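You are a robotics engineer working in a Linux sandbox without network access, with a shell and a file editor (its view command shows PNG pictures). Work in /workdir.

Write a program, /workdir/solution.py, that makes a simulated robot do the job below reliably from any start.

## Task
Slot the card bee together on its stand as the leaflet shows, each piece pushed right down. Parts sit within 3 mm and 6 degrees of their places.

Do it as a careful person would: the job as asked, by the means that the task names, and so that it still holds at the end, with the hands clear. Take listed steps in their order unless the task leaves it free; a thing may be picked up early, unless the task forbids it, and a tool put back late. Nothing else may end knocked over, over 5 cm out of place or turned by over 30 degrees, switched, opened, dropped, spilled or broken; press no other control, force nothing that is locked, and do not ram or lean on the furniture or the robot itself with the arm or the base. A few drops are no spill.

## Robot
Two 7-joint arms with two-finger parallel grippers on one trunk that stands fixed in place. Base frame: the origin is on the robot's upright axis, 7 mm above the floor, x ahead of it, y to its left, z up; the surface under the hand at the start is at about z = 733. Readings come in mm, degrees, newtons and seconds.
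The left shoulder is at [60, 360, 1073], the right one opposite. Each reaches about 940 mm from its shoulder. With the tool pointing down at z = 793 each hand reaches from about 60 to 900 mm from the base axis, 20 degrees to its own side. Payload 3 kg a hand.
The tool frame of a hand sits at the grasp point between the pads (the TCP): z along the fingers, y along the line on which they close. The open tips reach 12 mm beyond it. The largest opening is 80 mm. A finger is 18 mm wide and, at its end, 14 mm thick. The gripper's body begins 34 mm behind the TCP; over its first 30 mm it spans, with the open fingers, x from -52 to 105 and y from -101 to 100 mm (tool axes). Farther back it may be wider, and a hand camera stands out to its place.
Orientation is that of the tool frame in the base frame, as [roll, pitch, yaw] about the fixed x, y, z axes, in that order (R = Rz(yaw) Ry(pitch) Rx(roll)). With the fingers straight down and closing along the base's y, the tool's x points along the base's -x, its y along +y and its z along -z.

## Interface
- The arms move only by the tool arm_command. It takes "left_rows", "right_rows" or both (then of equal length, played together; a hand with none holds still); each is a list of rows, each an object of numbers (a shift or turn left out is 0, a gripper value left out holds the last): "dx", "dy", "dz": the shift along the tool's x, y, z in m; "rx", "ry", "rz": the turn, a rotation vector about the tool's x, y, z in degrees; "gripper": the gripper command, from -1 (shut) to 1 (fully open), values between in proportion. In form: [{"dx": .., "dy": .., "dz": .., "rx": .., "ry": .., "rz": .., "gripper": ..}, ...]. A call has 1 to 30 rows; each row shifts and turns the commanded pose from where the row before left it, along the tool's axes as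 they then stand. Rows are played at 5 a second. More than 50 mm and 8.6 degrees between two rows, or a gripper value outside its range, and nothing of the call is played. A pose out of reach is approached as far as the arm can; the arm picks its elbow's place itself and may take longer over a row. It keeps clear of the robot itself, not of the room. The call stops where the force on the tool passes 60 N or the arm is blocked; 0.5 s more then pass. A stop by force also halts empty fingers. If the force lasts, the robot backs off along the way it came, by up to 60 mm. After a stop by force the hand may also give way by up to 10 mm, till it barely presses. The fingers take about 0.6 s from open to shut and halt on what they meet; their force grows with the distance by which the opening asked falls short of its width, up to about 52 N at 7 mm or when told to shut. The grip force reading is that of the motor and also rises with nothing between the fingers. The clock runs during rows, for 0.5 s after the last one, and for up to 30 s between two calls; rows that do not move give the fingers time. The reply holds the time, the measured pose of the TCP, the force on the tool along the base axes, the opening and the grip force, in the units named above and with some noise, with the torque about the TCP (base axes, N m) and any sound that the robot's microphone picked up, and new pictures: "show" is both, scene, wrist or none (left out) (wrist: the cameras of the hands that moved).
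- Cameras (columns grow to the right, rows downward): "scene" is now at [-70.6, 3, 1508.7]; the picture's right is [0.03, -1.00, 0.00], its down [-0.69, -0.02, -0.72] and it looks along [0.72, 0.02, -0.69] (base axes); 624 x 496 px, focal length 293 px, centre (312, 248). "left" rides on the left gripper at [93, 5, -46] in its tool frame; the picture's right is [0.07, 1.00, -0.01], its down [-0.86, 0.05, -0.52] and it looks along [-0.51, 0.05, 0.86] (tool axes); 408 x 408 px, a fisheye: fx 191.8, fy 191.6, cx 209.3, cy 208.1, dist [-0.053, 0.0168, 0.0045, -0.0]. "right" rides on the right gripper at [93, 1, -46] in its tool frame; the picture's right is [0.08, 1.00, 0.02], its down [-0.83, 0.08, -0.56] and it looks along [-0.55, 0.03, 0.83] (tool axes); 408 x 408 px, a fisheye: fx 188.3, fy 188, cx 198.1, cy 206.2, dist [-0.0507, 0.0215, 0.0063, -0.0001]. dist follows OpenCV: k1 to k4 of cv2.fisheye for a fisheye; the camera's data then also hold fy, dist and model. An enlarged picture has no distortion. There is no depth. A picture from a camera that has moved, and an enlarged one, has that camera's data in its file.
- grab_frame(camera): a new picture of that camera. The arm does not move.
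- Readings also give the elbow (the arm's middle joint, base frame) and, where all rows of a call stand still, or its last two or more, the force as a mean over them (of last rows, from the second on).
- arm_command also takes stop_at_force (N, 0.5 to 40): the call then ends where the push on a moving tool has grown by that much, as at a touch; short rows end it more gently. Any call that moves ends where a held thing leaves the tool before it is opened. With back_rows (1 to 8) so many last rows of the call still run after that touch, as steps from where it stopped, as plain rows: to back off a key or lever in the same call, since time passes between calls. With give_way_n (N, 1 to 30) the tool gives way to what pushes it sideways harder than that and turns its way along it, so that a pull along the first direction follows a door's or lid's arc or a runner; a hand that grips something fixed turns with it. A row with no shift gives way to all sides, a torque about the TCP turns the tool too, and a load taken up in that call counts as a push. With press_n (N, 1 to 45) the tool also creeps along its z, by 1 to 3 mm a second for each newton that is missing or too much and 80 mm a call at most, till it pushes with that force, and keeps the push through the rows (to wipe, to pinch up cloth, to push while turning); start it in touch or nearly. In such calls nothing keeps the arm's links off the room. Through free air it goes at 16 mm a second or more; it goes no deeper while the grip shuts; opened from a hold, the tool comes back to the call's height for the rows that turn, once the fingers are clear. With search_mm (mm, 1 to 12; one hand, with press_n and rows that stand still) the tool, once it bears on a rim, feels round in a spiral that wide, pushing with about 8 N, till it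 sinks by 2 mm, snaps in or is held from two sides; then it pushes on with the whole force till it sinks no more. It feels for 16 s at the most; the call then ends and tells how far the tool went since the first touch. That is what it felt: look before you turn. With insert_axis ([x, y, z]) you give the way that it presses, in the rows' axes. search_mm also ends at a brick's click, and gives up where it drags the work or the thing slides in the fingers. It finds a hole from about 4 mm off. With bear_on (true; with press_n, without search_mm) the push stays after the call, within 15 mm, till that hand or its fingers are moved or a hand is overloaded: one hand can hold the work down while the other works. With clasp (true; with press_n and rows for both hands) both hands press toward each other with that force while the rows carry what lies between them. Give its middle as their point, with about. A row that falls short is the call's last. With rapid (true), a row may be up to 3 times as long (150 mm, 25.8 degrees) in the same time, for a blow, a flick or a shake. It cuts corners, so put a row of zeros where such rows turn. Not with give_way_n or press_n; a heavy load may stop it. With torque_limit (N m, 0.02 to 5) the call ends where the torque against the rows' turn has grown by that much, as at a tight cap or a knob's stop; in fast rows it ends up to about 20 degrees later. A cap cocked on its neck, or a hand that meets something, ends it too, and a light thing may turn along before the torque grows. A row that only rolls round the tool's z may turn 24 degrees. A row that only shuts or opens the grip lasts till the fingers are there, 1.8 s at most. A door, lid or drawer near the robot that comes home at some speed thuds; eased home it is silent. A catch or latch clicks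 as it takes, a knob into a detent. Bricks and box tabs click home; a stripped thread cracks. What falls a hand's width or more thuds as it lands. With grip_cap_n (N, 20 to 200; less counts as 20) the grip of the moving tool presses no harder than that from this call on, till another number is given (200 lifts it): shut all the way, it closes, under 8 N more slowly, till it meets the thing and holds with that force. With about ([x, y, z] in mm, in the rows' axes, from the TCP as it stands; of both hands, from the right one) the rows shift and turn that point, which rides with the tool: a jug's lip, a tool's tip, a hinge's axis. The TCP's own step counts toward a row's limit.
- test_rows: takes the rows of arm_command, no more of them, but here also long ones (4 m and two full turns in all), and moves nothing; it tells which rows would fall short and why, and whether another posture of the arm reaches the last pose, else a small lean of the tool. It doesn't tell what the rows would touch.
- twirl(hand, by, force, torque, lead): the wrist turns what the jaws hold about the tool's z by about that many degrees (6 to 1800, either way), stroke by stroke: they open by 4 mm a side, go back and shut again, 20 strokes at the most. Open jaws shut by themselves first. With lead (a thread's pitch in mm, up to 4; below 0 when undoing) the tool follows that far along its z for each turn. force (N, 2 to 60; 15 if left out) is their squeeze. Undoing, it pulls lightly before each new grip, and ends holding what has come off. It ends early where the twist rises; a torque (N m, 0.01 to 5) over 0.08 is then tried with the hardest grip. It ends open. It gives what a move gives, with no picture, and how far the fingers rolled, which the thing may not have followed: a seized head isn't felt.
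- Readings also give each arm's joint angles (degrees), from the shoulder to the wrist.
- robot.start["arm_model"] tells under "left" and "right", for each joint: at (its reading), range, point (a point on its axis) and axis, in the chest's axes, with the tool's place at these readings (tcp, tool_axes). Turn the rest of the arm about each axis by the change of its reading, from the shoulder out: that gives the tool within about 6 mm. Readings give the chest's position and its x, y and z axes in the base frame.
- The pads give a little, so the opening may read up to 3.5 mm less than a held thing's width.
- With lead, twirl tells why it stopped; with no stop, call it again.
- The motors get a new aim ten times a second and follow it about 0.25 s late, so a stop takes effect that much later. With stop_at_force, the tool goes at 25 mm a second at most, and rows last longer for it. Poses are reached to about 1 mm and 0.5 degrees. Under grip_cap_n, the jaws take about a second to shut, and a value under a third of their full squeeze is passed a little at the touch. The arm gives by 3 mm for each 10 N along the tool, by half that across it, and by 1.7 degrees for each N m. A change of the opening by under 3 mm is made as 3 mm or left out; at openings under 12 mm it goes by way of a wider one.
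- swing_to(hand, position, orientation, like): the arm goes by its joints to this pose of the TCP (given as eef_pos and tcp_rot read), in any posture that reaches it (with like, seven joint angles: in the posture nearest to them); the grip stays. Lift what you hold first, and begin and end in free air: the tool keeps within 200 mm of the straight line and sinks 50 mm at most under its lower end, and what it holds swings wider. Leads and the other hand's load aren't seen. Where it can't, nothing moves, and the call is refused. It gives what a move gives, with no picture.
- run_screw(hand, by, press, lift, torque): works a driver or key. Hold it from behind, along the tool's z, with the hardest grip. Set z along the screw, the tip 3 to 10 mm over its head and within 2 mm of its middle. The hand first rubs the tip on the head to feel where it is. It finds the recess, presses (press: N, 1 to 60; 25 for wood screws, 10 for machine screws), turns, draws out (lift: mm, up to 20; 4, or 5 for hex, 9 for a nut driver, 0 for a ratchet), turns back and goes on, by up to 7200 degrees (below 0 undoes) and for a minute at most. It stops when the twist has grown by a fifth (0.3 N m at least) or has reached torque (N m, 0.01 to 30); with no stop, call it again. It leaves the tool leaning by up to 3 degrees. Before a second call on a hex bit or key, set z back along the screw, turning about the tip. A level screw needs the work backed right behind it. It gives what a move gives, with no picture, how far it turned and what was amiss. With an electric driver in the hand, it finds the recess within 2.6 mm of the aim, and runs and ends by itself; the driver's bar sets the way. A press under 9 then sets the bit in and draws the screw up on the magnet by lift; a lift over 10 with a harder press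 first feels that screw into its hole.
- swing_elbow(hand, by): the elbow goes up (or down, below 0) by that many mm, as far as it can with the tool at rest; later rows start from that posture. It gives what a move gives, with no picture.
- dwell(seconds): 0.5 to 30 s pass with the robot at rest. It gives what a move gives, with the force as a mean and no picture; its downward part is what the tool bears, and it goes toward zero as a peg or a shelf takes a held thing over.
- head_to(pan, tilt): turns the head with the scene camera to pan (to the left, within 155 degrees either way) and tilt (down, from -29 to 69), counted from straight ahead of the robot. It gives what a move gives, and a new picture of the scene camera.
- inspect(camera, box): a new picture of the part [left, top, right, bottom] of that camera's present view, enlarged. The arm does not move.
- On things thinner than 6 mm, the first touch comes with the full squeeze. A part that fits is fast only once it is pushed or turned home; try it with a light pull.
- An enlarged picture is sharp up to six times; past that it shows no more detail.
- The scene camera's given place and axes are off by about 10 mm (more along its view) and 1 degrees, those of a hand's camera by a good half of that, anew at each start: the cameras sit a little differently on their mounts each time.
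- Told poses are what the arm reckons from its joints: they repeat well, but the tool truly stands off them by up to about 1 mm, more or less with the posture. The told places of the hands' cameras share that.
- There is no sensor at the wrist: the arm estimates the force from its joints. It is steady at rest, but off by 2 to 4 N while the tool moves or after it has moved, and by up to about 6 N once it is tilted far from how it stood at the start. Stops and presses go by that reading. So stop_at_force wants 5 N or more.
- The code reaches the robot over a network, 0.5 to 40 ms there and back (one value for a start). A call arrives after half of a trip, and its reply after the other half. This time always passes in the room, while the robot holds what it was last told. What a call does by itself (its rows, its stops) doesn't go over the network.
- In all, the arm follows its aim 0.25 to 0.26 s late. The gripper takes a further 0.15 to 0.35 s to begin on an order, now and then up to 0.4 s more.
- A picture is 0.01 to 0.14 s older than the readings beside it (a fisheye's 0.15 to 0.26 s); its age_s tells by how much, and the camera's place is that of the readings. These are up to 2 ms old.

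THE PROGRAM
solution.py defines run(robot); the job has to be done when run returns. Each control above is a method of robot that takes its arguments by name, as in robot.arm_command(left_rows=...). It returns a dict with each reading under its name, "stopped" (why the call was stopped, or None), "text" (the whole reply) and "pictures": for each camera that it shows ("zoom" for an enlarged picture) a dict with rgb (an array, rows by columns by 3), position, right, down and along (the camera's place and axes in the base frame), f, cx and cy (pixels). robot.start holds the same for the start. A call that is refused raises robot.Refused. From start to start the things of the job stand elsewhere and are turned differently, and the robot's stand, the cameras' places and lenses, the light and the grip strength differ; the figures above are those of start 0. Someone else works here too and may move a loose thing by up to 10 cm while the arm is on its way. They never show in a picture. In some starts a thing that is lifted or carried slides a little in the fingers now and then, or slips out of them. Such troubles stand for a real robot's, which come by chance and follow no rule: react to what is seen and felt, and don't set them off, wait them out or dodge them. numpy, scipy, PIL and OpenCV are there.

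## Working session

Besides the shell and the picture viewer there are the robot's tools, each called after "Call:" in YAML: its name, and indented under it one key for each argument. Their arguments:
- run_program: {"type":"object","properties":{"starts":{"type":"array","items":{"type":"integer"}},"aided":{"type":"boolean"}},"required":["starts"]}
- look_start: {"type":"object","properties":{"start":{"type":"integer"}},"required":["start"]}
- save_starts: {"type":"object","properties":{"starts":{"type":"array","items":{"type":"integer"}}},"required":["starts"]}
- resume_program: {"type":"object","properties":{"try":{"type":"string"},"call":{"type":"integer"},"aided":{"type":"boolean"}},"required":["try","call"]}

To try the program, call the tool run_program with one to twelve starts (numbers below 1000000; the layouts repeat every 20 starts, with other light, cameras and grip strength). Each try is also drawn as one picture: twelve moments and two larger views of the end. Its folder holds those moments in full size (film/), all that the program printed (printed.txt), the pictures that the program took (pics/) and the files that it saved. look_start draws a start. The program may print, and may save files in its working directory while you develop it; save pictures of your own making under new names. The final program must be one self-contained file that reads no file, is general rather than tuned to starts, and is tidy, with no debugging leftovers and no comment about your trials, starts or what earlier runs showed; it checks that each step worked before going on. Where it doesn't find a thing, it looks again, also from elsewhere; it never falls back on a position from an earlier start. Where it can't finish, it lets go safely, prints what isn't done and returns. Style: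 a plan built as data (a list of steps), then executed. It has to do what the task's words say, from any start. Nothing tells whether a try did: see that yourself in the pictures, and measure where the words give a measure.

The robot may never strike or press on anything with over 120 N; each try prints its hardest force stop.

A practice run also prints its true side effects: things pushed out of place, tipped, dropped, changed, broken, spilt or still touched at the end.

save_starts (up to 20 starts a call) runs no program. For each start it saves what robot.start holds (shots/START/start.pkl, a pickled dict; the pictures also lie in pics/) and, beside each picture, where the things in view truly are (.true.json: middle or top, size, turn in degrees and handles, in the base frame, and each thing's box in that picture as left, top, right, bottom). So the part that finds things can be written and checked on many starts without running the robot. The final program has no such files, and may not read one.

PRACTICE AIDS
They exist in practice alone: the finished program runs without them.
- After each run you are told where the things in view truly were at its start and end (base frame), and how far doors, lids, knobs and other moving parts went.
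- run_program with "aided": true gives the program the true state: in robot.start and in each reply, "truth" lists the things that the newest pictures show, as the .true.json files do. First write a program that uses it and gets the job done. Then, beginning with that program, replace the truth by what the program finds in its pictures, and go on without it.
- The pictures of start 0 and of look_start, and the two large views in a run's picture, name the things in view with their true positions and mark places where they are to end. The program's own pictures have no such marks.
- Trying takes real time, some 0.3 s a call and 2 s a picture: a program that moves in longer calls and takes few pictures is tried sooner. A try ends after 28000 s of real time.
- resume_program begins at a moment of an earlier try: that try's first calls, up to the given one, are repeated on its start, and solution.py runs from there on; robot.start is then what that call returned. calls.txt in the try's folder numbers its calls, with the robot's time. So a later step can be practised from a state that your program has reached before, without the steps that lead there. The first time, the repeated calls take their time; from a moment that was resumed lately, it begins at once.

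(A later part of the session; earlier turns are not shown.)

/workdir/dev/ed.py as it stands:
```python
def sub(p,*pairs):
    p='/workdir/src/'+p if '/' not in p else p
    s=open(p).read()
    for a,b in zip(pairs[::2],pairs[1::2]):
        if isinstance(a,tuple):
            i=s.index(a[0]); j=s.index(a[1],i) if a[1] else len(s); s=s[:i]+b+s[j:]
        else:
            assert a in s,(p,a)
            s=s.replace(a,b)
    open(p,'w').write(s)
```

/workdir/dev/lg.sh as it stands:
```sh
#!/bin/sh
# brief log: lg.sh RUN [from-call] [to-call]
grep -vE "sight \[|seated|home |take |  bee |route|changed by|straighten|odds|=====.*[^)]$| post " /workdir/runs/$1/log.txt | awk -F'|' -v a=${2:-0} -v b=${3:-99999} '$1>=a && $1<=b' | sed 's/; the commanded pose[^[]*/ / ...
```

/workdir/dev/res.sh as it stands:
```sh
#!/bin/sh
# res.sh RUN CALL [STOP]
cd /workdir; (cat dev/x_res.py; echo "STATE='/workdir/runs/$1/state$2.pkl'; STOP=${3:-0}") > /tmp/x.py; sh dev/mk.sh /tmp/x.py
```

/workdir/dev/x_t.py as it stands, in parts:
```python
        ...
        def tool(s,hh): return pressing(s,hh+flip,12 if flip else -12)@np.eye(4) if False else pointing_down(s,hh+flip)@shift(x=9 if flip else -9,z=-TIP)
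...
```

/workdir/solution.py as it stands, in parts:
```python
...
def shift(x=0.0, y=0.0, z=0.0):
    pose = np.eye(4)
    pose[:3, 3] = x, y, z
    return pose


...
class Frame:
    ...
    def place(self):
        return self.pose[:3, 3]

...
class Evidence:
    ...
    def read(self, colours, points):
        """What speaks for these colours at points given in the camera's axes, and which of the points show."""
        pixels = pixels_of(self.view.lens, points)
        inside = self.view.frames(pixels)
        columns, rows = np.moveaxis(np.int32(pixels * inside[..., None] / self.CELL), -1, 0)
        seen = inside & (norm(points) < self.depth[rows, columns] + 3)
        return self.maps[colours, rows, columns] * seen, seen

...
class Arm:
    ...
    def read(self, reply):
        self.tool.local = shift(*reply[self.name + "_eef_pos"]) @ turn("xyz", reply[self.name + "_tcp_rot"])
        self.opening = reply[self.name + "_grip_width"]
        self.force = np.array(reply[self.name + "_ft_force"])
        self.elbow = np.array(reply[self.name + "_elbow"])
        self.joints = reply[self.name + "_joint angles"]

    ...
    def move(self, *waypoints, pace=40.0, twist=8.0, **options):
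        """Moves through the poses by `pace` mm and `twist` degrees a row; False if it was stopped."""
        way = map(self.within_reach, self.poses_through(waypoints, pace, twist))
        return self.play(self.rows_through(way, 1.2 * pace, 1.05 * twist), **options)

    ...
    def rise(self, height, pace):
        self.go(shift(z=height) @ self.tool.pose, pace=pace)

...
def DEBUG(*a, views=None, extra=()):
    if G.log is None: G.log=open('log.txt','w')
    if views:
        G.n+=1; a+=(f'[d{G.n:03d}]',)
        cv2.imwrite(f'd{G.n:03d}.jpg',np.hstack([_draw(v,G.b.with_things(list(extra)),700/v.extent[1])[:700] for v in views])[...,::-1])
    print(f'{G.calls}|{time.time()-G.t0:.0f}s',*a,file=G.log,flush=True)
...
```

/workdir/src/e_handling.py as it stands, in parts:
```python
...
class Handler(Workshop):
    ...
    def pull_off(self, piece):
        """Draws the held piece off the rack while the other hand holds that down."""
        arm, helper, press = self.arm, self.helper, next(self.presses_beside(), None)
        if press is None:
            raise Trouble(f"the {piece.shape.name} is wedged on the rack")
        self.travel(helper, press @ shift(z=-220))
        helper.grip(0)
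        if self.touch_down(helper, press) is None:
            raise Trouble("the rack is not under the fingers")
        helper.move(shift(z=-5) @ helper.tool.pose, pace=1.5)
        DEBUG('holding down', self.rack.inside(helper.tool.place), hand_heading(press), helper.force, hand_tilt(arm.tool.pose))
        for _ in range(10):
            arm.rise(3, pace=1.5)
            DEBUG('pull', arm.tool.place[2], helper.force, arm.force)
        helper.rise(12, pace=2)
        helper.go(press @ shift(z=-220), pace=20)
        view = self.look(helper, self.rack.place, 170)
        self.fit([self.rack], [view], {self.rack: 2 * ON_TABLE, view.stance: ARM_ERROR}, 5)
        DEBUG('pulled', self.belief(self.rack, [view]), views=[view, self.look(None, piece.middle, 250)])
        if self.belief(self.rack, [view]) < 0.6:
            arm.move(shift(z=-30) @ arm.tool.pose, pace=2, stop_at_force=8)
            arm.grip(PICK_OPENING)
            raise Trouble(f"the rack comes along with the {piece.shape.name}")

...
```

```bash
cd /workdir && cat src/c_robot.py dev/harness.py dev/x_res.py; ls runs/039_start415/state*; sh dev/lg.sh 039_start415 300
```

```text
# ---------------------------------------------------------------------------- the arms

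REACH = 778.0
FULL_STRETCH = 716.0


def pointing_down(place, heading):
    """The tool pose with the fingers straight down and the hand's camera towards `heading`."""
    return shift(*place) @ turn("z", heading) @ turn("x", 180)


def pressing(spot, heading, lean):
    """The tool pose in which the finger tips rest on the spot by one edge, slanting towards `heading`."""
    return pointing_down(spot, heading) @ turn("y", lean) @ shift(x=FINGER.high[0] * np.sign(lean), z=-TIP)


def hand_heading(pose):
    return heading_of(pose[:3, 0] + np.cross(UP, pose[:3, 1]))


def hand_tilt(pose):
    return angle_between(pose[:3, 2], -UP)


def wrist_of(pose):
    return moved(pose, (0, 0, -210))


def hand_parts(pose, opening):
    fingers = [Part(FINGER, local=pose @ turn("z", side) @ shift(y=opening / 2)) for side in (0, 180)]
    return fingers + [Part(PALM, local=pose)]


class Arm:
    """One arm. Every move starts from the measured pose, so errors do not add up."""

    def __init__(self, robot, name):
        self.robot, self.name = robot, name
        self.side = 1 if name == "left" else -1
        self.shoulder = np.array([60.0, 360.0 * self.side, 1073.0])
        self.tool, self.swaying = Frame(), False
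        self.read(robot.start)
        self.lens = robot.start["pictures"][name]
        self.camera_in_tool = np.linalg.inv(self.tool.pose) @ camera_pose(self.lens)

    def read(self, reply):
        self.tool.local = shift(*reply[self.name + "_eef_pos"]) @ turn("xyz", reply[self.name + "_tcp_rot"])
        self.opening = reply[self.name + "_grip_width"]
        self.force = np.array(reply[self.name + "_ft_force"])
        self.elbow = np.array(reply[self.name + "_elbow"])
        self.joints = reply[self.name + "_joint angles"]

    @property
    def parts(self):
        """The two fingers, the palm and the links, as they stand now."""
        ends = self.shoulder, wrist_of(self.tool.pose)
        return hand_parts(self.tool.pose, self.opening) + [
            Part(LINK, local=shift(*self.elbow) @ turn_onto(UP, end - self.elbow)) for end in ends]

    def play(self, rows, **options):
        """Plays the rows; False if they were stopped."""
        for first in range(0, len(rows), 30):
            reply = self.robot.arm_command(**{self.name + "_rows": rows[first:first + 30]}, **options)
            self.read(reply)
            self.swaying = any(abs(rows[-1].get(axis, 0)) > 0.002 for axis in ("dx", "dy", "dz"))
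            if reply["stopped"]:
                return False
        return True

    def poses_between(self, start, end, pace, twist):
        """Poses on the straight way to `end`, turning the way round that the wrist allows."""
        swing = self.wrist_turn(end) - self.wrist_turn(start) + self.bearing(end) - self.bearing(start)
        if abs(swing) < 120:
            return poses_along(start, end, pace, twist)
        halfway = shift(*(end - start)[:3, 3] / 2) @ about(start[:3, 3], turn("z", swing / 2)) @ start
        return poses_along(start, halfway, pace, twist) + poses_along(halfway, end, pace, twist)

    def poses_through(self, waypoints, pace, twist):
        poses = [self.tool.pose]
        for waypoint in waypoints:
            poses += self.poses_between(poses[-1], waypoint, pace, twist)
        return poses[1:]

    def rows_through(self, waypoints, pace, twist):
        poses = [self.tool.pose, *self.poses_through(waypoints, pace, twist)]
        steps = [step_between(*pair) / (1000, 1000, 1000, 1, 1, 1) for pair in itertools.pairwise(poses)]
        return [dict(zip(("dx", "dy", "dz", "rx", "ry", "rz"), step.tolist())) for step in steps]

    def move(self, *waypoints, pace=40.0, twist=8.0, **options):
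        """Moves through the poses by `pace` mm and `twist` degrees a row; False if it was stopped."""
        way = map(self.within_reach, self.poses_through(waypoints, pace, twist))
        return self.play(self.rows_through(way, 1.2 * pace, 1.05 * twist), **options)

    def go(self, *waypoints, **options):
        """Moves where nothing should stop the arm."""
        if not self.move(*waypoints, **options):
            raise Trouble(f"the {self.name} arm was stopped on its way")
        if norm(self.tool.place - waypoints[-1][:3, 3]) > 12:
            raise Trouble(f"the {self.name} arm fell short of its aim")

    def rise(self, height, pace):
        self.go(shift(z=height) @ self.tool.pose, pace=pace)

    def settle(self, pose, within=(0.35, 0.35, 0.8)):
        """Corrects what is left of a move."""
        for _ in range(4):
            miss = np.abs(step_between(self.tool.pose, pose))
            if (miss[:3] < within).all() and miss[3:].max() < 0.6:
                return
            self.go(pose, pace=5)

    def grip(self, opening, **options):
        if not opening or abs(opening - self.opening) > 1:
            self.play([{"gripper": opening / 40 - 1}], **options)

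    def straighten(self, pose):
        """Swings the arm back to its plain posture, with the elbow on top, if the upper arm has twisted."""
        if abs(self.joints[2]) > 45:
            before = self.joints  # DEBUG
            plain = [-self.side * self.bearing(pose), 0, 0, 135, 0, 50, self.side * self.wrist_turn(pose) - 45]
            with contextlib.suppress(self.robot.Refused):
                self.read(self.robot.swing_to(
                    hand=self.name, position=pose[:3, 3].tolist(), like=np.array(plain).tolist(),
                    orientation=Rotation.from_matrix(pose[:3, :3]).as_euler("xyz", degrees=True).tolist()))
            DEBUG('straighten', self.name, before, self.joints)

    def raise_elbow(self):
        with contextlib.suppress(self.robot.Refused):
            self.read(self.robot.swing_elbow(hand=self.name, by=200))

    def bearing(self, pose):
        return heading_of(pose[:3, 3] - self.shoulder)

    def wrist_turn(self, pose):
        """How far the wrist is turned from the middle of its range with the tool at this pose."""
        return wrapped(hand_heading(pose) - self.bearing(pose) - (180 - 45 * self.side))

    def distance_to(self, place):
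        return norm((place - self.shoulder)[..., :2])

    def stretch(self, pose):
        """How far the wrist joint is from the shoulder with the tool at this pose."""
        way = (wrist_of(pose) - self.shoulder) @ pose[:3, :3]
        return np.hypot(norm(way[:2]) - 88, way[2])

    def within_reach(self, pose):
        """The pose, drawn towards the shoulder if the arm is too short for it."""
        return shift(*min(0, FULL_STRETCH - self.stretch(pose)) * towards(self.bearing(pose))) @ pose

    def reaches(self, pose):
        return (self.stretch(pose) < FULL_STRETCH - 6 and self.distance_to(wrist_of(pose)) > 305
                and abs(self.wrist_turn(pose)) < 150)

    def could_follow(self, waypoints):
        rows = self.rows_through(waypoints, 2000, 90)
        return "short" not in self.robot.test_rows(**{self.name + "_rows": rows})["text"]


# ======================= dev harness
import pickle, time, traceback, os, copy
np.set_printoptions(precision=1, suppress=True, linewidth=200, legacy='1.25')
class G: limit=1500; log=None; b=None; n=0; calls=0; truth={}; t0=time.time(); clock=0
def _draw(view, things, sc):
    im=cv2.resize(view.lens['rgb'],None,fx=sc,fy=sc,interpolation=cv2.INTER_CUBIC)
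    for p in things:
        m=match_edges(p,view,things+view.hands,0)
        ok=((np.abs(m.offsets)<np.maximum(1.3,.4*norm(m.gains))[:,None])*m.strengths).max(axis=1,initial=0)>0.2
        for (u,v),o in zip((view.pixels(m.points)+.5)*sc-.5,ok):
            cv2.circle(im,(int(u*16),int(v*16)),8,(0,255,255) if o else (255,0,255),-1,cv2.LINE_AA,4)
    return im
def DEBUG(*a, views=None, extra=()):
    if G.log is None: G.log=open('log.txt','w')
    if views:
        G.n+=1; a+=(f'[d{G.n:03d}]',)
        cv2.imwrite(f'd{G.n:03d}.jpg',np.hstack([_draw(v,G.b.with_things(list(extra)),700/v.extent[1])[:700] for v in views])[...,::-1])
    print(f'{G.calls}|{time.time()-G.t0:.0f}s',*a,file=G.log,flush=True)
def STEP(b,title,done,troubled):
    G.b=b; DEBUG('=====',title,'(recover)'*troubled); b.done_=[PLAN.index(x) for x in done]; SAVE(b)
def LOAD(robot,path):
    b=Builder.__new__(Builder); b.variety=np.random.default_rng(0); b.__dict__.update(_U(open(path,'rb')).load()); G.b=b
    for a in b.arms: a.play([{}])
    return b,{PLAN[i] for i in b.done_}
class _P(pickle.Pickler):
    def persistent_id(s,o):
        if isinstance(o,Spy): return 'robot'
        if isinstance(o,(Shape,type)):
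            for k,v in globals().items():
                if v is o and k!='Rotation': return k
class _U(pickle.Unpickler):
    def persistent_load(s,k): return G.robot if k=='robot' else PLAN[k][-1] if isinstance(k,int) else globals()[k]
def SAVE(b):
    d={k:v for k,v in b.__dict__.items() if k!='first_view'}
    _P(open(f'state{G.calls}.pkl','wb')).dump(d)
class Spy:
    def __init__(s,r): s.r=r; s.start=r.start; s.Refused=r.Refused
    def __getattr__(s,n):
        def f(**k):
            if G.calls>G.limit: raise SystemError('call limit')
            try: r=getattr(s.r,n)(**k)
            except s.Refused as e: DEBUG('REFUSED',n,e); raise
            finally: G.calls+=1
            x=[l for l in r['text'].split('\n') if not l.startswith(('right_','left_','chest','head','clock')) and 'of its own' not in l and 'stops so far' not in l and l.strip()[-1:]!='N']
            if (r.get('stopped') or 'heard' in r['text'] or 'short by' in r['text']) and n!='test_rows':
                h='left' if 'left_rows' in k or k.get('hand')=='left' else 'right'
                DEBUG('  !',n,{a:b for a,b in k.items() if 'rows' not in a},' '.join(x)[:300],r.get(h+'_eef_pos'),r.get(h+'_ft_force'),r.get(h+'_grip_width'),*([r.get(h+'_tcp_rot'),r.get(h+'_joint angles')] if 'short by' in r['text'] else []))
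            return r
        return f
_run=run
def run(robot):
    G.robot=Spy(robot); G.t0=time.time(); pickle.dump(robot.start,open('start.pkl','wb'))
    try: (MAIN if 'MAIN' in globals() else _run)(G.robot)
    except Exception: print(traceback.format_exc()[-120:]); DEBUG(traceback.format_exc())
    if G.b:
        SAVE(G.b); DEBUG('END k',round(G.b.size.value,3),'z',G.b.table.place[2].round(1),'slab',G.b.slab.place,heading_of(G.b.slab.pose[:,0]).round(1),'cpu',round(time.process_time()))

def TRUE(robot,name,near=None):
    T=robot.grab_frame(camera='scene')['truth']; T=T['things'] if isinstance(T,dict) else T
    T=[t for t in T if name in t['name']]
    t=min(T,key=lambda t:0 if near is None else norm(np.array(t['centre'])-near))
    return np.array([*t['centre'],t['yaw'],t['tilt']],float)
def MAIN(robot):
    b,done=LOAD(robot,STATE)
    if not hasattr(b,'rack_home'):
        d=b.__dict__.pop('rack_drawn',np.zeros(3)); b.rack_home=b.rack.local[:3,3]-d; b.stand_set=True; b.searched=[]
    if STOP: del PLAN[STOP:]
    G.limit=800; b.recover()
    execute(b,done)
runs/039_start415/state0.pkl
runs/039_start415/state124.pkl
runs/039_start415/state159.pkl
runs/039_start415/state196.pkl
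runs/039_start415/state231.pkl
runs/039_start415/state266.pkl
runs/039_start415/state308.pkl
runs/039_start415/state338.pkl
runs/039_start415/state356.pkl
runs/039_start415/state405.pkl
runs/039_start415/state412.pkl
runs/039_start415/state44.pkl
runs/039_start415/state449.pkl
runs/039_start415/state488.pkl
runs/039_start415/state512.pkl
runs/039_start415/state559.pkl
runs/039_start415/state564.pkl
runs/039_start415/state68.pkl
runs/039_start415/state82.pkl
323|607s ! arm_command {} right hand out of reach, approached as far as the arm can: row 15 (row 15: the arm would meet the other arm; short by 3.0 mm and 0.0 degrees) right joints
324|610s ! arm_command {} right hand out of reach, approached as far as the arm can: row 1 (row 1: the arm would meet the other arm; short by 3.0 mm and 0.0 degrees) right joints a
328|631s holding down [100.9 -23. 22.1] -162.01452795777126 [-3.8 -4.1 9.7] 25.301661467902402
329|635s pull 798.6 [-3.8 -4.1 9.7] [ 3.4 0.7 -7.4]
330|639s pull 801.0 [-3.8 -4.1 9.7] [ 3.2 0.6 -10.8]
331|642s pull 803.5 [-3.8 -4.1 9.7] [ 4.1 0. -12.7]
332|646s pull 805.7 [-3.8 -4.1 9.7] [ 2.4 -0.3 -14.1]
333|650s pull 809.0 [-3.8 -4.1 9.7] [ 1.9 0.4 -13.8]
334|655s pull 811.5 [-3.8 -4.1 9.7] [ 2.3 0.9 -15.1]
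335|659s pull 814.1 [-3.8 -4.1 9.7] [ 1.8 0.3 -16.2]
336|663s pull 816.6 [-3.8 -4.1 9.7] [ 3.2 1.3 -16.7]
337|667s pull 821.3 [-3.8 -4.1 9.7] [ 0.2 1.5 -18.9]
338|669s ! arm_command {} left joints allow a turn about the tool's z of: [70, -280.0] stopped in row 1 (right hand): the force on the tool passed its limit at 60 N (the readings a
338|669s TROUBLE the left arm was stopped on its way
338|669s ===== feelers onto the head (recover)
356|724s refind stand [ 561.7 -120.3 737.1] [0.89, 0.86, 0.96, 0.92, 0.92, 0.91, 0.86] [d029]
374|767s sink [ 0. -0.1 3. 0.1 0. 0.4]
395|795s sink [ 0.2 0.2 2. -0.1 -0.3 0.3]
412|821s inspected [d036]
441|886s sink [ 0.2 0.2 2.7 0.3 -0.2 0.4]
478|960s sink [-0.5 0.3 1.9 0.1 0. -0. ]
497|999s stroke left [534.7 269.1 758.8] -163 10 76 -0.8 [-2.2 -0.6 -5.1] [-0.7 0.9 15.6]
512|1019s refind rack [684.2 104.1 737.3] [0.92] [d045]
522|1032s inspected [d047]
540|1058s sink [-0.1 -0.1 2.5 0.1 -0.3 -0.1]
559|1091s inspected [d052]
564|1101s END k 0.985 z 737.6 slab [267.2 705.3 737.6] 2.5 cpu 83
```

```bash
cd /workdir && awk -F'|' '$1>=308 && $1<=412' runs/039_start415/log.txt | cut -c1-420; grep -n "RACK\b" src/a_geometry.py | head; sed -n '/^RACK/,/^$/p' src/a_geometry.py; sed -n '/^STOCK/,/^$/p' src/*.py
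```

```text
308|583s seated [ 0.3  0.6 -0.4 -0.1  1.1  0. ] False [0.8, 0.81, 0.85, 0.89, 0.84, 0.88, 0.92] [d027]
308|583s ===== feelers onto the head 
316|592s take feeler piece [ 2.5  0.3 -0.   0.1 -0.3  0.5] [-0.3 -1.  -1.  -0.  -0.1 -0. ] [ 0.1 -0.8 -0.9] [0.84, 0.8] 25 [d028]
323|607s   ! arm_command {} right hand out of reach, approached as far as the arm can: row 15 (row 15: the arm would meet the other arm; short by 3.0 mm and 0.0 degrees) right joints allow a turn about the tool's z of: [0.0, -20.0] [587.5, 136.2, 971.1] [-1.7, -0.3, -0.3] 80.1 [-179.5, 18.1, -161.7] [29.2, 30.5, 17.4, 96.7, -26.3, 40.3, 43.1]
324|610s   ! arm_command {} right hand out of reach, approached as far as the arm can: row 1 (row 1: the arm would meet the other arm; short by 3.0 mm and 0.0 degrees) right joints allow a turn about the tool's z of: [0.0, -20.0] [587.6, 138.3, 971.2] [-1.6, -0.9, -0.4] 80.1 [-179.5, 18.1, -161.7] [29.4, 30.7, 17.4, 96.3, -26.4, 40.5, 43.2]
327|627s   ! arm_command {'stop_at_force': 6} right joints allow a turn about the tool's z of: [110.0, -260.0] stopped in row 13 (right hand): the force on the tool changed by as much as was asked; the commanded pose now lies on the row's line, as far along as the tool got [653.0, 161.8, 758.4] [-1.3, -1.5, 1.6] 0.0
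328|631s holding down [100.9 -23.   22.1] -162.01452795777126 [-3.8 -4.1  9.7] 25.301661467902402
329|635s pull 798.6 [-3.8 -4.1  9.7] [ 3.4  0.7 -7.4]
330|639s pull 801.0 [-3.8 -4.1  9.7] [  3.2   0.6 -10.8]
331|642s pull 803.5 [-3.8 -4.1  9.7] [  4.1   0.  -12.7]
332|646s pull 805.7 [-3.8 -4.1  9.7] [  2.4  -0.3 -14.1]
333|650s pull 809.0 [-3.8 -4.1  9.7] [  1.9   0.4 -13.8]
334|655s pull 811.5 [-3.8 -4.1  9.7] [  2.3   0.9 -15.1]
335|659s pull 814.1 [-3.8 -4.1  9.7] [  1.8   0.3 -16.2]
336|663s pull 816.6 [-3.8 -4.1  9.7] [  3.2   1.3 -16.7]
337|667s pull 821.3 [-3.8 -4.1  9.7] [  0.2   1.5 -18.9]
338|669s   ! arm_command {} left joints allow a turn about the tool's z of: [70.0, -280.0] stopped in row 1 (right hand): the force on the tool passed its limit at 60 N (the readings are from after the stop); the commanded pose is now the measured one [727.4, 165.6, 837.0] [1.6, -3.2, -0.2] 2.4
338|669s TROUBLE the left arm was stopped on its way
338|669s ===== feelers onto the head (recover)
356|724s refind stand [ 561.7 -120.3  737.1] [0.89, 0.86, 0.96, 0.92, 0.92, 0.91, 0.86] [d029]
356|724s ===== feelers onto the head 
360|734s post [1.7 0.8 0.6] 0.78817105 [d030]
360|734s route [[414.0, 561.0, 257.0], [414.0, 551.0, 186.0], [480.0, 54.0, 186.0], [510.0, -62.0, 186.0]]
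366|753s sight [ 0.6 -0.7  0.1  0.   0.  -0.4] [ 0.2 -0.2  1.6 -0.  -0.3  0.1] [-0.   0.3 -0.  -0.6 -0.2  0.2] [ 0.  -0.7 -0.2] [0.82, 0.88, 0.79, 0.82] [d031]
371|760s sight [-0.3 -0.2  0.1  0.   0.  -0.1] [-1.3 -0.2  0.1  0.1 -0.2 -0. ] [-0.   0.   0.1  0.1 -0.  -0. ] [-0.2  0.9 -0. ] [0.83, 0.82, 0.88, 0.73] [d032]
374|767s sink [ 0.  -0.1  3.   0.1  0.   0.4]
376|770s home True [-0.1 -0.3 -0.7 -0.1 -0.3 -0.1] [-3.   1.1  3.3] 2.4
380|776s straighten left [-72.2, -27.2, 104.1, 123.0, 33.1, 54.5, 37.3] [36.3, 7.7, -0.5, 124.3, 0.3, 48.0, 60.3]
384|779s seated [-0.2 -0.7 -0.  -0.3 -0.1 -4.5] False [0.88, 0.77, 0.85, 0.89, 0.9, 0.91, 0.9, 0.93] [d033]
392|788s take feeler piece [-1.4 -1.1  0.  -0.   0.4  0. ] [0.8 0.4 0.4 0.3 0.  0.3] [-0.7 -0.6  0.1] [0.81, 0.93] 1 [d034]
395|795s sink [ 0.2  0.2  2.  -0.1 -0.3  0.3]
398|802s home True [-0.6 -0.4 -0.6  0.   0.1 -0. ] [0.6 0.2 2.1] 2.9
405|812s seated [-0.1 -0.6 -0.   0.  -0.6 -1.3] False [0.85, 0.78, 0.86, 0.88, 0.89, 0.9, 0.89, 0.92] [d035]
405|812s ===== check what the wings will cover 
412|820s   bee body [ 0.3  0.2  0.5  0.2 -0.1  0.4] 0.87
412|821s   bee large black disc [ 0.1  0.2 -0.2  0.2  0.2  0.1] 0.93
412|821s   bee yellow disc [-0.1  0.2 -0.1  0.1  0.2  0.5] 0.91
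412|821s   bee yellow disc [ 0.  -0.1 -0.1  0.2 -0.4 -0.1] 0.91
412|821s   bee small black disc [-0.1  0.3 -0.1  0.3  1.8  0.2] 0.97
412|821s   bee small black disc [ 0.1  0.3 -0.2  0.2  1.5  0.3] 0.87
412|821s   bee feeler piece [-0.  -0.6  0.1 -0.  -0.3 -1.3] 0.92
412|821s inspected [d036]
412|821s ===== far wing 
315:RACK = Shape("rack", BOARD, *(box for _, *place in STOCK for box in holder(*place)))
RACK = Shape("rack", BOARD, *(box for _, *place in STOCK for box in holder(*place)))
STAND = Shape("stand", Box((-70, 70), (-45, 45), (1.5, 12.7), WOOD, 4),
              Box((-32.2, 32.2), (-13.8, 13.8), (14.5, 32), GREEN, 2))

STOCK = [(WING, -85, 35, 30, 0), (WING, 0, 35, 30, 0), (BODY, -10, 96, 42, 0), (FEELERS, 118, 10, 25, 1),
         (YELLOW_DISC, -15, -62, 62, 1), (YELLOW_DISC, 75, -62, 62, 1), (LARGE_DISC, -60, -62, 68, 1),
         (SMALL_DISC, -105, -62, 51, 1), (SMALL_DISC, 30, -62, 51, 1)]
BOARD = Box((-140, 140), (-117.5, 117.5), (1, 8), WOOD, 3)
RACK = Shape("rack", BOARD, *(box for _, *place in STOCK for box in holder(*place)))
STAND = Shape("stand", Box((-70, 70), (-45, 45), (1.5, 12.7), WOOD, 4),
              Box((-32.2, 32.2), (-13.8, 13.8), (14.5, 32), GREEN, 2))
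```

```bash
cd /workdir && cat src/a_geometry.py
```

```text
"""Slots the card bee together on its stand, in the order of the leaflet.

The left arm builds; the right one sets out the stand and lends its camera as a second eye.
Every thing is found by fitting a model of its outline to the pictures. Cards are only ever held
by their faces: one that has fallen flat is slid over the table's edge and taken from there.
Lengths are in mm and angles in degrees; a pose is a 4 x 4 matrix. The job is the list PLAN at
the end of this file.
"""
import contextlib
import itertools
from collections import Counter, namedtuple

import cv2
import numpy as np
from scipy.linalg import expm, logm
from scipy.ndimage import gaussian_filter
from scipy.sparse.csgraph import dijkstra
from scipy.spatial.transform import Rotation


class Trouble(Exception):
    """A step did not work out."""


# ---------------------------------------------------------------------------- poses

UP = np.array([0.0, 0.0, 1.0])


def shift(x=0.0, y=0.0, z=0.0):
    pose = np.eye(4)
    pose[:3, 3] = x, y, z
    return pose


def turn(axis, degrees):
    pose = np.eye(4)
    pose[:3, :3] = Rotation.from_euler(axis, degrees, degrees=True).as_matrix()
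    return pose


def turn_onto(start, end):
    """The least turn that takes one direction to another."""
    pose = np.eye(4)
    pose[:3, :3] = Rotation.align_vectors([end], [start])[0].as_matrix()
    return pose


def about(point, rotation):
    return shift(*point) @ rotation @ shift(*-point)


def poses_from(steps):
    """The pose for each row of three shifts and a rotation vector."""
    steps = np.asarray(steps, float)
    poses = np.zeros(steps.shape[:-1] + (4, 4))
    poses[..., :3, :3] = Rotation.from_rotvec(steps[..., 3:], degrees=True).as_matrix()
    poses[..., :3, 3] = steps[..., :3]
    poses[..., 3, 3] = 1
    return poses


def step_between(start, end):
    """Shifts and rotation vector that lead from one pose to another, in the axes of the first."""
    step = np.linalg.inv(start) @ end
    return np.r_[step[:3, 3], Rotation.from_matrix(step[:3, :3]).as_rotvec(degrees=True)]


def poses_along(start, end, length, angle):
    """Poses on the straight way to `end`, no more than `length` and `angle` apart."""
    step = step_between(start, end)
    count = int(np.ceil(max(norm(step[:3]) / length, norm(step[3:]) / angle, 1)))
    return list(start @ poses_from(np.outer(np.arange(1, count + 1) / count, step)))


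def moved(pose, points):
    return np.asarray(points, float) @ pose[:3, :3].T + pose[:3, 3]


def swept(poses, points):
    """The points as moved by each of the poses."""
    poses = np.asarray(poses)
    return points @ poses[:, :3, :3].transpose(0, 2, 1) + poses[:, None, :3, 3]


def norm(vectors):
    return np.linalg.norm(vectors, axis=-1)


def unit(vectors):
    return vectors / np.maximum(norm(vectors), 1e-9)[..., None]


def heading_of(vector):
    return np.degrees(np.arctan2(vector[1], vector[0]))


def angle_between(first, second):
    return np.degrees(np.arccos(np.clip(first @ second, -1, 1)))


def towards(heading):
    return turn("z", heading)[:3, 0]


def wrapped(degrees):
    return (degrees + 180) % 360 - 180


# ---------------------------------------------------------------------------- shapes

TABLE, WOOD, GREEN, YELLOW, BLACK, RED, WHITE, RIM, OWN, FOREIGN = range(10)
CUT = 255
CARD = 3.0

# Points on a shape's surface: the normal of their face, the way into that face, and its colour.
Marks = namedtuple("Marks", "points normals inward colours")


def marks(points, normal, inward, colour):
    return Marks(points, np.broadcast_to(normal, points.shape), np.broadcast_to(inward, points.shape),
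                 np.broadcast_to(colour, len(points)))


def joined(several):
    return Marks(*(np.concatenate(column) for column in zip(*several)))


def chosen(some, which):
    return Marks(*(column[which] for column in some))


def outward(beyond):
    """The distance from a box, negative inside it, of points that lie so far beyond its sides."""
    return norm(np.maximum(beyond, 0)) + np.minimum(beyond.max(axis=-1), 0)


class Box:
    """A block between bounds in x, y and z."""

    def __init__(self, x, y, z, colour=WHITE, spacing=4.0):
        self.low, self.high = np.sort([x, y, z], axis=1).T.astype(float)
        edges, faces, axes = [], [], np.eye(3)
        middle, half = (self.low + self.high) / 2, (self.high - self.low) / 2

        def ticks(axis, step):
            count = max(2, round(2 * half[axis] / step))
            return np.outer((np.arange(count) + 0.5) / count * 2 - 1, half * axes[axis])

        for (a, b, c), sign in itertools.product(itertools.permutations(range(3)), (-1, 1)):
            normal = sign * axes[a]
            centre = middle + half * normal
            for inward in (axes[b], -axes[b]):
                edges.append(marks(centre - half * inward + ticks(c, spacing), normal, inward, colour))
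            if b < c:
                grid = ticks(b, 2 * spacing)[:, None] + ticks(c, 2 * spacing)
                faces.append(marks(centre + grid.reshape(-1, 3), normal, 0.0, colour))
        self.edges, self.faces = joined(edges), joined(faces)

    def distance(self, points):
        return outward(np.maximum(self.low - points, points - self.high))

    def crossing(self, eye, points):
        """The shares of the way at which the lines from `eye` to the points enter and leave the bounds."""
        rays = points - eye + 1e-9
        first, second = (self.low + 0.2 - eye) / rays, (self.high - 0.2 - eye) / rays
        return (np.maximum(np.minimum(first, second).max(axis=1), 0),
                np.minimum(np.maximum(first, second).min(axis=1), 1))

    def hit(self, eye, points):
        """The share of the way at which each line of sight is blocked; 1 where it is free."""
        enter, leave = self.crossing(eye, points)
        return np.where(enter < leave, enter, 1.0)


class Card(Box):
    """A flat piece in the x-z plane, made by painting and cutting polygons in turn."""

    GRAIN = 0.125

    def __init__(self, layers):
        corners = np.vstack([polygon for _, polygon in layers])
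        self.origin = corners.min(axis=0) - 4
        paint = np.full((np.ptp(corners, axis=0)[::-1] / self.GRAIN + 64).astype(int), CUT, np.uint8)
        for colour, polygon in layers:
            cv2.fillPoly(paint, [np.rint((polygon - self.origin) / self.GRAIN).astype(np.int32)], colour)
        solid = np.uint8(paint != CUT)
        self.field = self.GRAIN * (cv2.distanceTransform(1 - solid, cv2.DIST_L2, 5)
                                   - cv2.distanceTransform(solid, cv2.DIST_L2, 5))
        rows, columns = np.nonzero(self.field[::28, ::28] < -0.7)
        inner, inner_colours = self.lifted(np.c_[columns, rows] * 28), paint[rows * 28, columns * 28]
        rim, rim_inward = self.outline(solid)
        patches = [(colour, *self.outline(np.uint8(paint == colour))) for colour in np.unique(paint)[:-1]]
        edges, faces = [], []
        for normal in np.array([[0.0, 1, 0], [0.0, -1, 0]]):
            offset = normal * CARD / 2
            edges.append(marks(rim + offset, -rim_inward, -normal, RIM))
            edges += [marks(points + offset, normal, inward, colour) for colour, points, inward in patches]
            faces.append(marks(inner + offset, normal, 0.0, inner_colours))
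        self.edges, self.faces = joined(edges), joined(faces)
        self.low, self.high = self.edges.points.min(axis=0), self.edges.points.max(axis=0)

    def lifted(self, cells):
        return np.insert(cells * self.GRAIN + self.origin, 1, 0.0, axis=1)

    def outline(self, mask):
        """Points along the border of a mask, and the way into the mask at each."""
        points, along = [], []
        for contour in cv2.findContours(mask, cv2.RETR_LIST, cv2.CHAIN_APPROX_NONE)[0]:
            line = self.lifted(contour[:, 0])
            points.append(line[6::14])
            along.append((np.roll(line, -6, axis=0) - np.roll(line, 6, axis=0))[6::14])
        return np.vstack(points), unit(np.cross([0, 1, 0], np.vstack(along)))

    def flat_distance(self, points):
        cells = np.rint((points[..., ::2] - self.origin) / self.GRAIN).astype(int)
        inside = np.clip(cells, 0, np.array(self.field.shape[::-1]) - 1)
        return self.field[inside[..., 1], inside[..., 0]] + norm(cells - inside) * self.GRAIN

    def distance(self, points):
        return outward(np.stack([self.flat_distance(points), np.abs(points[..., 1]) - CARD / 2], axis=-1))

    def hit(self, eye, points):
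        enter, leave = self.crossing(eye, points)
        near = np.flatnonzero(enter < leave)
        shares = np.linspace(enter[near], leave[near], 12)[..., None]
        near = near[(self.flat_distance(eye + shares * (points[near] - eye)) < -0.3).any(axis=0)]
        result = np.ones(len(points))
        result[near] = enter[near]
        return result


class Shape:
    """Solids that are fast to each other."""

    def __init__(self, name, *solids):
        self.name, self.solids = name, solids
        self.edges = joined([solid.edges for solid in solids])
        self.faces = joined([solid.faces for solid in solids])
        points = np.vstack([self.edges.points, self.faces.points])
        self.skin = points[np.unique(np.rint(points / 2), axis=0, return_index=True)[1]]
        self.middle = self.faces.points.mean(axis=0)
        self.low, self.high = points.min(axis=0), points.max(axis=0)
        self.radius = norm(self.high - self.low) / 2

    def probes(self):
        """Marks all over one side of the shape, and just outside its first solid, where its colours should end."""
        plate = self.solids[0]
        broad = np.argmin(plate.high - plate.low)
        halo = marks(plate.edges.points - 7 * plate.edges.inward, plate.edges.normals, 0.0, FOREIGN)
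        halo = chosen(halo, (plate.distance(halo.points) > 6) & (halo.normals[:, broad] > 0))
        return joined([chosen(self.faces, self.faces.normals[:, broad] >= 0), halo])

    def distance(self, points):
        return np.min([solid.distance(points) for solid in self.solids], axis=0)

    def hit(self, eye, points):
        return np.min([solid.hit(eye, points) for solid in self.solids], axis=0)


def oval(x, z, half_width, half_height):
    angles = np.radians(np.arange(0, 360, 3))
    return np.c_[x + half_width * np.cos(angles), z + half_height * np.sin(angles)]


def oblong(x0, x1, z0, z1):
    return np.array([(x0, z0), (x1, z0), (x1, z1), (x0, z1)], float)


def mirrored(half):
    return np.array(half + [(-x, z) for x, z in reversed(half)], float)


def slot(x, end, mouth):
    """The cut for an upright slot with a chamfered mouth."""
    out = np.sign(mouth - end)
    return CUT, mirrored([(1.8, end), (1.8, mouth - 4 * out), (5.8, mouth + 4 * out)]) + (x, 0)


def disc(name, colour, radius, *more):
    flat = -0.86 * radius
    return Shape(name, Card([(colour, np.maximum(oval(0, 0, radius, radius), (-radius, flat))),
                             slot(0, 0, flat), *more]))


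def holder(x, y, length, across):
    """The rails and end blocks that hold one piece upright on the rack."""
    half = length / 2
    spans = [((-half, half), (side * 2.3, side * 6.1)) for side in (-1, 1)]
    spans += [((side * half, side * (half + 3.5)), (-6.1, 6.1)) for side in (-1, 1)]
    return [Box(np.add(x, span[across]), np.add(y, span[1 - across]), (8, 20), WOOD, 5) for span in spans]


ABDOMEN, HEAD = oval(0, 0, 70, 27), oval(-89, 0, 26, 25)
TAB = np.array([(-32, 0), (-32, -59), (-30, -61), (6, -61), (8, -59), (8, 0)])
BODY = Shape("body", Card([
    (BLACK, ABDOMEN), (BLACK, HEAD), (BLACK, TAB), (BLACK, np.array([(66, -7), (87, 0), (66, 7)])),
    (GREEN, np.minimum(TAB, (8, -27))), (YELLOW, np.minimum(HEAD, (-67.5, 25))),
    *((YELLOW, np.clip(ABDOMEN, (x - 12, -25), (x + 12, 27))[np.abs(ABDOMEN[:, 0] - x) < 15]) for x in (-24, 24)),
    *(slot(x, 0, 27 * np.sqrt(1 - (x / 70) ** 2)) for x in (-48, -24, 0, 24, 48)), slot(-88, 12, 25)]))
LARGE_DISC = disc("large black disc", BLACK, 38, slot(-17, 22, 35), slot(17, 22, 35))
YELLOW_DISC = disc("yellow disc", YELLOW, 34)
SMALL_DISC = disc("small black disc", BLACK, 27)
FEELERS = Shape("feeler piece", Card([
    (RED, mirrored([(11, -12), (11, 18), (21.7, 42), (16.5, 43), (5.2, 18)])),
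    (RED, oval(-19, 43, 7, 7)), (RED, oval(19, 43, 7, 7)), slot(0, 0, -12)]))
WING = Shape("wing", Card([
    (WHITE, mirrored([(13.5, -12), (13.5, 3.5), (25.5, 25.3)])), (WHITE, oval(0, 39, 29, 29)), slot(0, 0, -12)]))

# What stands on the rack: the piece, where its holder is, the holder's length, and whether it runs along y.
STOCK = [(WING, -85, 35, 30, 0), (WING, 0, 35, 30, 0), (BODY, -10, 96, 42, 0), (FEELERS, 118, 10, 25, 1),
         (YELLOW_DISC, -15, -62, 62, 1), (YELLOW_DISC, 75, -62, 62, 1), (LARGE_DISC, -60, -62, 68, 1),
         (SMALL_DISC, -105, -62, 51, 1), (SMALL_DISC, 30, -62, 51, 1)]
BOARD = Box((-140, 140), (-117.5, 117.5), (1, 8), WOOD, 3)
RACK = Shape("rack", BOARD, *(box for _, *place in STOCK for box in holder(*place)))
STAND = Shape("stand", Box((-70, 70), (-45, 45), (1.5, 12.7), WOOD, 4),
              Box((-32.2, 32.2), (-13.8, 13.8), (14.5, 32), GREEN, 2))

# The table, reckoned from its front left corner; only the two edges that meet there are looked for.
SLAB = Shape("table", Box((0, 1000), (-2000, 0), (-400, 0), TABLE, 100))
SLAB.edges = joined([marks(np.linspace((0, 0, 0), (0, -1200, 0), 400), UP, (1.0, 0, 0), TABLE),
                     marks(np.linspace((0, 0, 0), (450, 0, 0), 150), UP, (0, -1.0, 0), TABLE)])

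PAD = Shape("pad", Box((-8.8, 8.8), (0, 9.4), (-6.6, 8.7), BLACK, 0.7))
FINGER = Shape("finger", Box((-9, 9), (0, 14.5), (-7, 12), BLACK, 2), Box((-10, 10), (8, 18), (-9, -5), spacing=2),
               Box((-10, 10), (10, 22), (-15, -9), spacing=2), Box((-10, 10), (12, 26), (-34, -15), spacing=2))
PALM = Shape("palm", Box((-23, 23), (-102, 102), (-60, -34), spacing=5),
             Box((-54, 34), (-102, 102), (-110, -56), spacing=8), Box((-55, 55), (-55, 55), (-260, -100), spacing=15),
             Box((72, 116), (-22, 26), (-85, -34), BLACK, 5), Box((30, 100), (-8, 12), (-125, -70), BLACK, 15))
LINK = Shape("arm", Box((-75, 75), (-75, 75), (-70, 200), WHITE, 100), Box((-75, 75), (-75, 75), (200, 470), BLACK, 100))
TIP = 12.0
```

```bash
cd /workdir && ls runs/039_start415/ runs/039_start415/film; sed -n '325,345p' runs/039_start415/calls.txt | cut -c1-250; grep -n "def touch_down" -A14 src/d_scene.py
```

```text
runs/039_start415/:
calls.txt
d001.jpg
d002.jpg
d003.jpg
d004.jpg
d005.jpg
d006.jpg
d007.jpg
d008.jpg
d009.jpg
d010.jpg
d011.jpg
d012.jpg
d013.jpg
d014.jpg
d015.jpg
d016.jpg
d017.jpg
d018.jpg
d019.jpg
d020.jpg
d021.jpg
d022.jpg
d023.jpg
d024.jpg
d025.jpg
d026.jpg
d027.jpg
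d028.jpg
d029.jpg
d030.jpg
d031.jpg
d032.jpg
d033.jpg
d034.jpg
d035.jpg
d036.jpg
d037.jpg
d038.jpg
d039.jpg
d040.jpg
d041.jpg
d042.jpg
d043.jpg
d044.jpg
d045.jpg
d046.jpg
d047.jpg
d048.jpg
d049.jpg
d050.jpg
d051.jpg
d052.jpg
film
film.png
log.txt
pics
printed.txt
solution.py
start.pkl
state0.pkl
state124.pkl
state159.pkl
state196.pkl
state231.pkl
state266.pkl
state308.pkl
state338.pkl
state356.pkl
state405.pkl
state412.pkl
state44.pkl
state449.pkl
state488.pkl
state512.pkl
state559.pkl
state564.pkl
state68.pkl
state82.pkl

runs/039_start415/film:
00_0s.png
01_20s.png
02_83s.png
03_106s.png
04_134s.png
05_193s.png
06_244s.png
07_341s.png
08_422s.png
09_524s.png
10_725s.png
11_785s.png
325 455.7 s arm_command
326 459.2 s arm_command
327 462.4 s arm_command
328 463.7 s arm_command
329 464.6 s arm_command
330 465.7 s arm_command
331 466.8 s arm_command
332 467.9 s arm_command
333 469.1 s arm_command
334 470.2 s arm_command
335 471.3 s arm_command
336 472.4 s arm_command
337 473.5 s arm_command
338 474.2 s arm_command
339 474.9 s arm_command
340 477.0 s arm_command
341 479.1 s arm_command
342 481.2 s arm_command
343 485.9 s arm_command
344 486.9 s arm_command
345 492.4 s arm_command
109:    def touch_down(self, arm, pose):
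110-        """Lowers the finger tips gently through a pose; returns how far above it they met something, or None."""
111-        arm.go(pose @ shift(z=-30), shift(z=10) @ pose, pace=15)
112-        untouched = arm.move(shift(z=-9) @ pose, pace=1.2, stop_at_force=6)
113-        return None if untouched else arm.tool.place[2] - pose[2, 3]
114-
115-    def lookout(self, arm, target, heading, distance, slope=1.4, lean=0):
116-        """The tool pose from which the hand's camera looks down on the target from `heading`."""
117-        eye = target + distance * unit(towards(heading) + slope * UP)
118-        return pointing_down(eye, heading) @ turn("y", lean) @ shift(*-arm.camera_in_tool[:3, 3])
119-
120-    def look_from(self, arm, target, heading, distance, radius):
121-        self.travel(arm, self.lookout(arm, target, heading, distance))
122-        return self.look(arm, target, radius)
123-
```

View /workdir/runs/039_start415/d028.jpg

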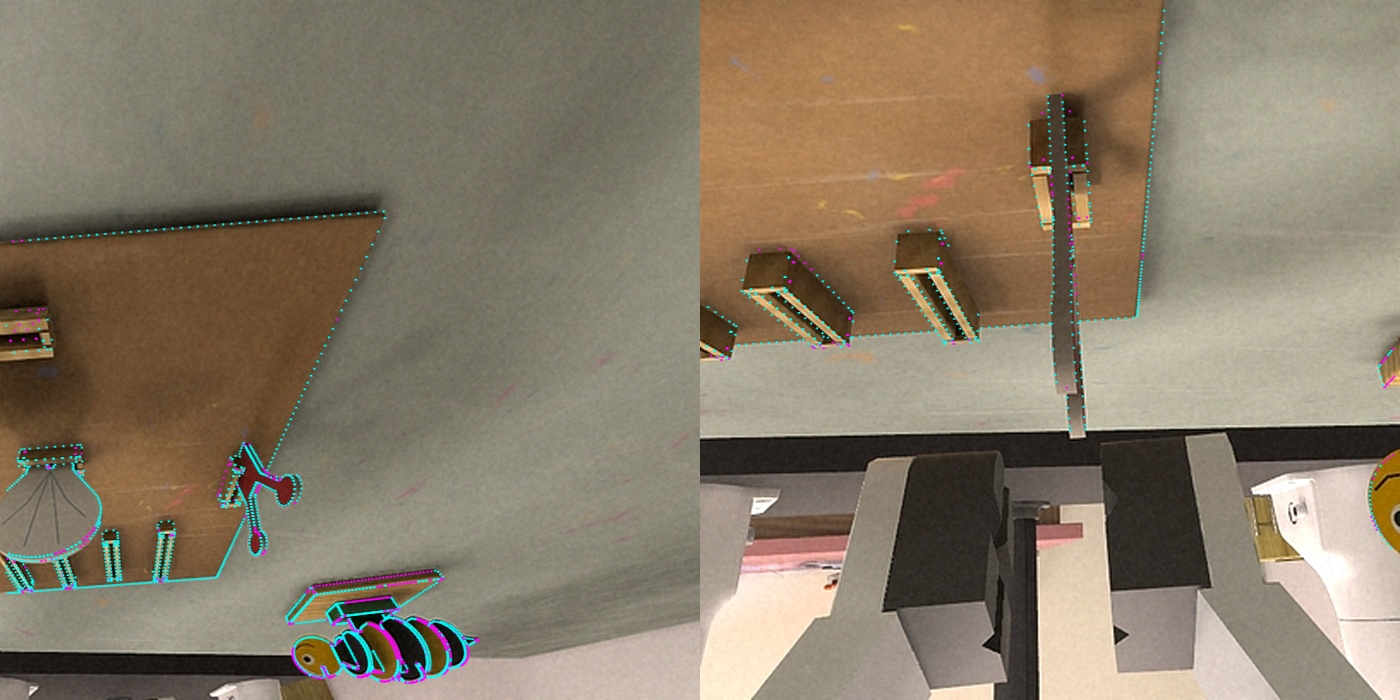

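```bash
cd /workdir && python - <<'E'
import sys; sys.path.insert(0,'dev')
from ed import sub
sub('e_handling.py',"helper.move(shift(z=-5) @ helper.tool.pose, pace=1.5)","helper.move(shift(z=-12) @ helper.tool.pose, pace=1.5)",
"""            DEBUG('pull', arm.tool.place[2], helper.force, arm.force)
""","""            helper.read(self.robot.dwell(seconds=0.5))
            DEBUG('pull', arm.tool.place, helper.tool.place, helper.force, arm.force)
""","helper.rise(12, pace=2)","helper.move(shift(z=20) @ helper.tool.pose, pace=2)")
E
sh dev/res.sh 039_start415 308 10 && sed -i 's/G.limit=800; b.recover()/G.limit=60/' solution.py
```

```text
(no output)
```

Call:
resume_program:
  try: "039_start415"
  call: 308

```text
start 415: the program ran to its end; ended at 514 s after 61 calls; force stops 0; side effects: bee feelers is still touched; picture: runs/040_start415/film.png
truly, at the start (base frame, mm): bee stand middle [677.0, -206.0, 752.0], turned -94.0 degrees; card bee body middle [778.0, 146.0, 787.0], turned -73.0 degrees; small black card disc middle [594.0, 182.0, 769.0], turned 108.0 degrees; yellow card disc middle [622.0, 111.0, 775.0], turned 111.0 degrees; large black card disc middle [608.0, 140.0, 779.0], turned 108.0 degrees; yellow card disc middle [650.0, 13.0, 775.0], turned 108.0 degrees; small black card disc middle [636.0, 56.0, 769.0], turned 108.0 degrees; card wing middle [691.0, 194.0, 784.0], turned -72.0 degrees; card wing middle [718.0, 114.0, 784.0], turned -72.0 degrees; card feeler piece middle [744.0, -1.0, 775.0], turned 107.0 degrees; bee parts rack middle [685.0, 103.0, 748.0], turned -72.0 degrees
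truly, at the end (base frame, mm): bee stand middle [561.0, -121.0, 752.0], turned -65.0 degrees; card bee body middle [560.0, -120.0, 793.0], turned -65.0 degrees; small black card disc middle [546.0, -89.0, 812.0], turned 114.0 degrees; yellow card disc middle [556.0, -110.0, 813.0], turned 115.0 degrees; large black card disc middle [566.0, -132.0, 813.0], turned 115.0 degrees; yellow card disc middle [576.0, -153.0, 813.0], turned -65.0 degrees; small black card disc middle [585.0, -175.0, 812.0], turned 115.0 degrees; card wing middle [654.0, 356.0, 784.0], turned -72.0 degrees; card wing middle [679.0, 276.0, 784.0], turned -72.0 degrees; card feeler piece middle [530.0, -53.0, 867.0], turned -65.0 degrees; bee parts rack middle [643.0, 264.0, 748.0], turned -72.0 degrees
.limit: raise SystemError('call limit')
                        ^^^^^^^^^^^^^^^^^^^^^^^^^^^^^^^
SystemError: call limit
```

```bash
cd /workdir && cut -c1-200 runs/040_start415/log.txt | head -24
```

```text
2|1s ===== feelers onto the head 
10|11s take feeler piece [ 2.5  0.3 -0.   0.1 -0.3  0.5] [-0.5 -1.  -1.  -0.1 -0.   0.1] [-0.1 -0.9 -0.9] [0.87, 0.76] 25 [d001]
15|26s   ! arm_command {} right hand out of reach, approached as far as the arm can: row 15 (row 15: the arm would meet the other arm; short by 3.0 mm and 0.0 degrees) right joints allow a turn about 
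19|49s   ! arm_command {'stop_at_force': 6} right joints allow a turn about the tool's z of: [110.0, -260.0] stopped in row 14 (right hand): the force on the tool changed by as much as was asked; the 
20|58s holding down [102.3 -23.1  21.9] -161.9733790331721 [-5.9 -5.5 20. ] 25.001684234862967
22|67s pull [723.9 167.4 798.7] [653.6 160.8 758.2] [-6.  -5.4 20.5] [ 6.  -1.4 -4.1]
24|75s pull [723.9 167.5 799.4] [653.6 160.8 758.2] [-6.3 -5.5 20.5] [ 6.9 -0.5 -7.7]
26|84s pull [723.4 168.1 800.3] [653.4 161.6 758.3] [-6.4 -4.7 20.5] [  7.8  -0.6 -11.4]
28|92s pull [723.1 168.7 802.5] [653.6 162.  758.9] [-7.4 -4.6 21.2] [  8.    0.4 -14. ]
30|100s pull [723.3 168.4 804.7] [653.7 162.  759.5] [-8.1 -5.1 22.5] [  6.6   2.4 -15.1]
32|107s pull [723.4 168.9 807.6] [654.  162.7 760.6] [-7.3 -5.5 23.3] [  6.2   1.8 -17. ]
34|114s pull [723.1 168.9 810.3] [654.  162.6 761.6] [-7.5 -6.1 24.9] [  7.7   2.  -19.4]
36|121s pull [723.  168.9 811.8] [654.1 163.7 758.4] [-2.7 -0.5 17.8] [  5.8   2.1 -20.3]
38|128s pull [723.6 166.8 825.5] [654.1 163.7 758.4] [-2.8 -0.5 18.1] [ 2.8 -1.2 -0.5]
40|136s pull [723.7 166.7 828.3] [654.1 163.7 758.4] [-2.8 -0.4 18.1] [ 1.5 -0.9 -0.3]
45|152s pulled 0.8627762 [d002]
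49|163s post [ 1.4 -0.7  0.9] 0.8152976 [d003]
49|163s route [[724.0, 167.0, 113.0], [679.0, 77.0, 113.0], [510.0, -63.0, 187.0]]
55|188s sight [-0.2 -0.5  0.1  0.   0.  -0.3] [-0.7 -0.1  0.3 -0.1 -0.9 -0.2] [-0.3  0.2 -0.  -0.5 -0.3  0.2] [-0.6  0.1  0.2] [0.82, 0.86, 0.81, 0.8] [d004]
60|197s sight [ 0.1  0.1  0.2  0.   0.  -0.1] [ 0.4  0.3  0.6 -0.2 -0.2  0.3] [ 0.  -0.1  0.1 -0.  -0.  -0. ] [ 0.7  0.7 -0.4] [0.82, 0.83, 0.87, 0.72] [d005]
61|199s Traceback (most recent call last):
  File "solution.py", line 2353, in run
    try: (MAIN if 'MAIN' in globals() else _run)(G.robot)
         ~~~~~~~~~~~~~~~~~~~~~~~~~~~~~~~~~~~~~~~^^^^^^^^^
```

```bash
cd /workdir && python - <<'E'
import sys; sys.path.insert(0,'dev')
from ed import sub
sub('e_handling.py',"""        for _ in range(10):
            arm.rise(3, pace=1.5)
""","""        for i in range(10):
            arm.move(arm.tool.pose @ shift(z=-3) if i < 3 else shift(z=3) @ arm.tool.pose, pace=1.5)
""")
E
sh dev/res.sh 039_start415 308 10 && sed -i 's/G.limit=800; b.recover()/G.limit=45/' solution.py
```

```text
(no output)
```

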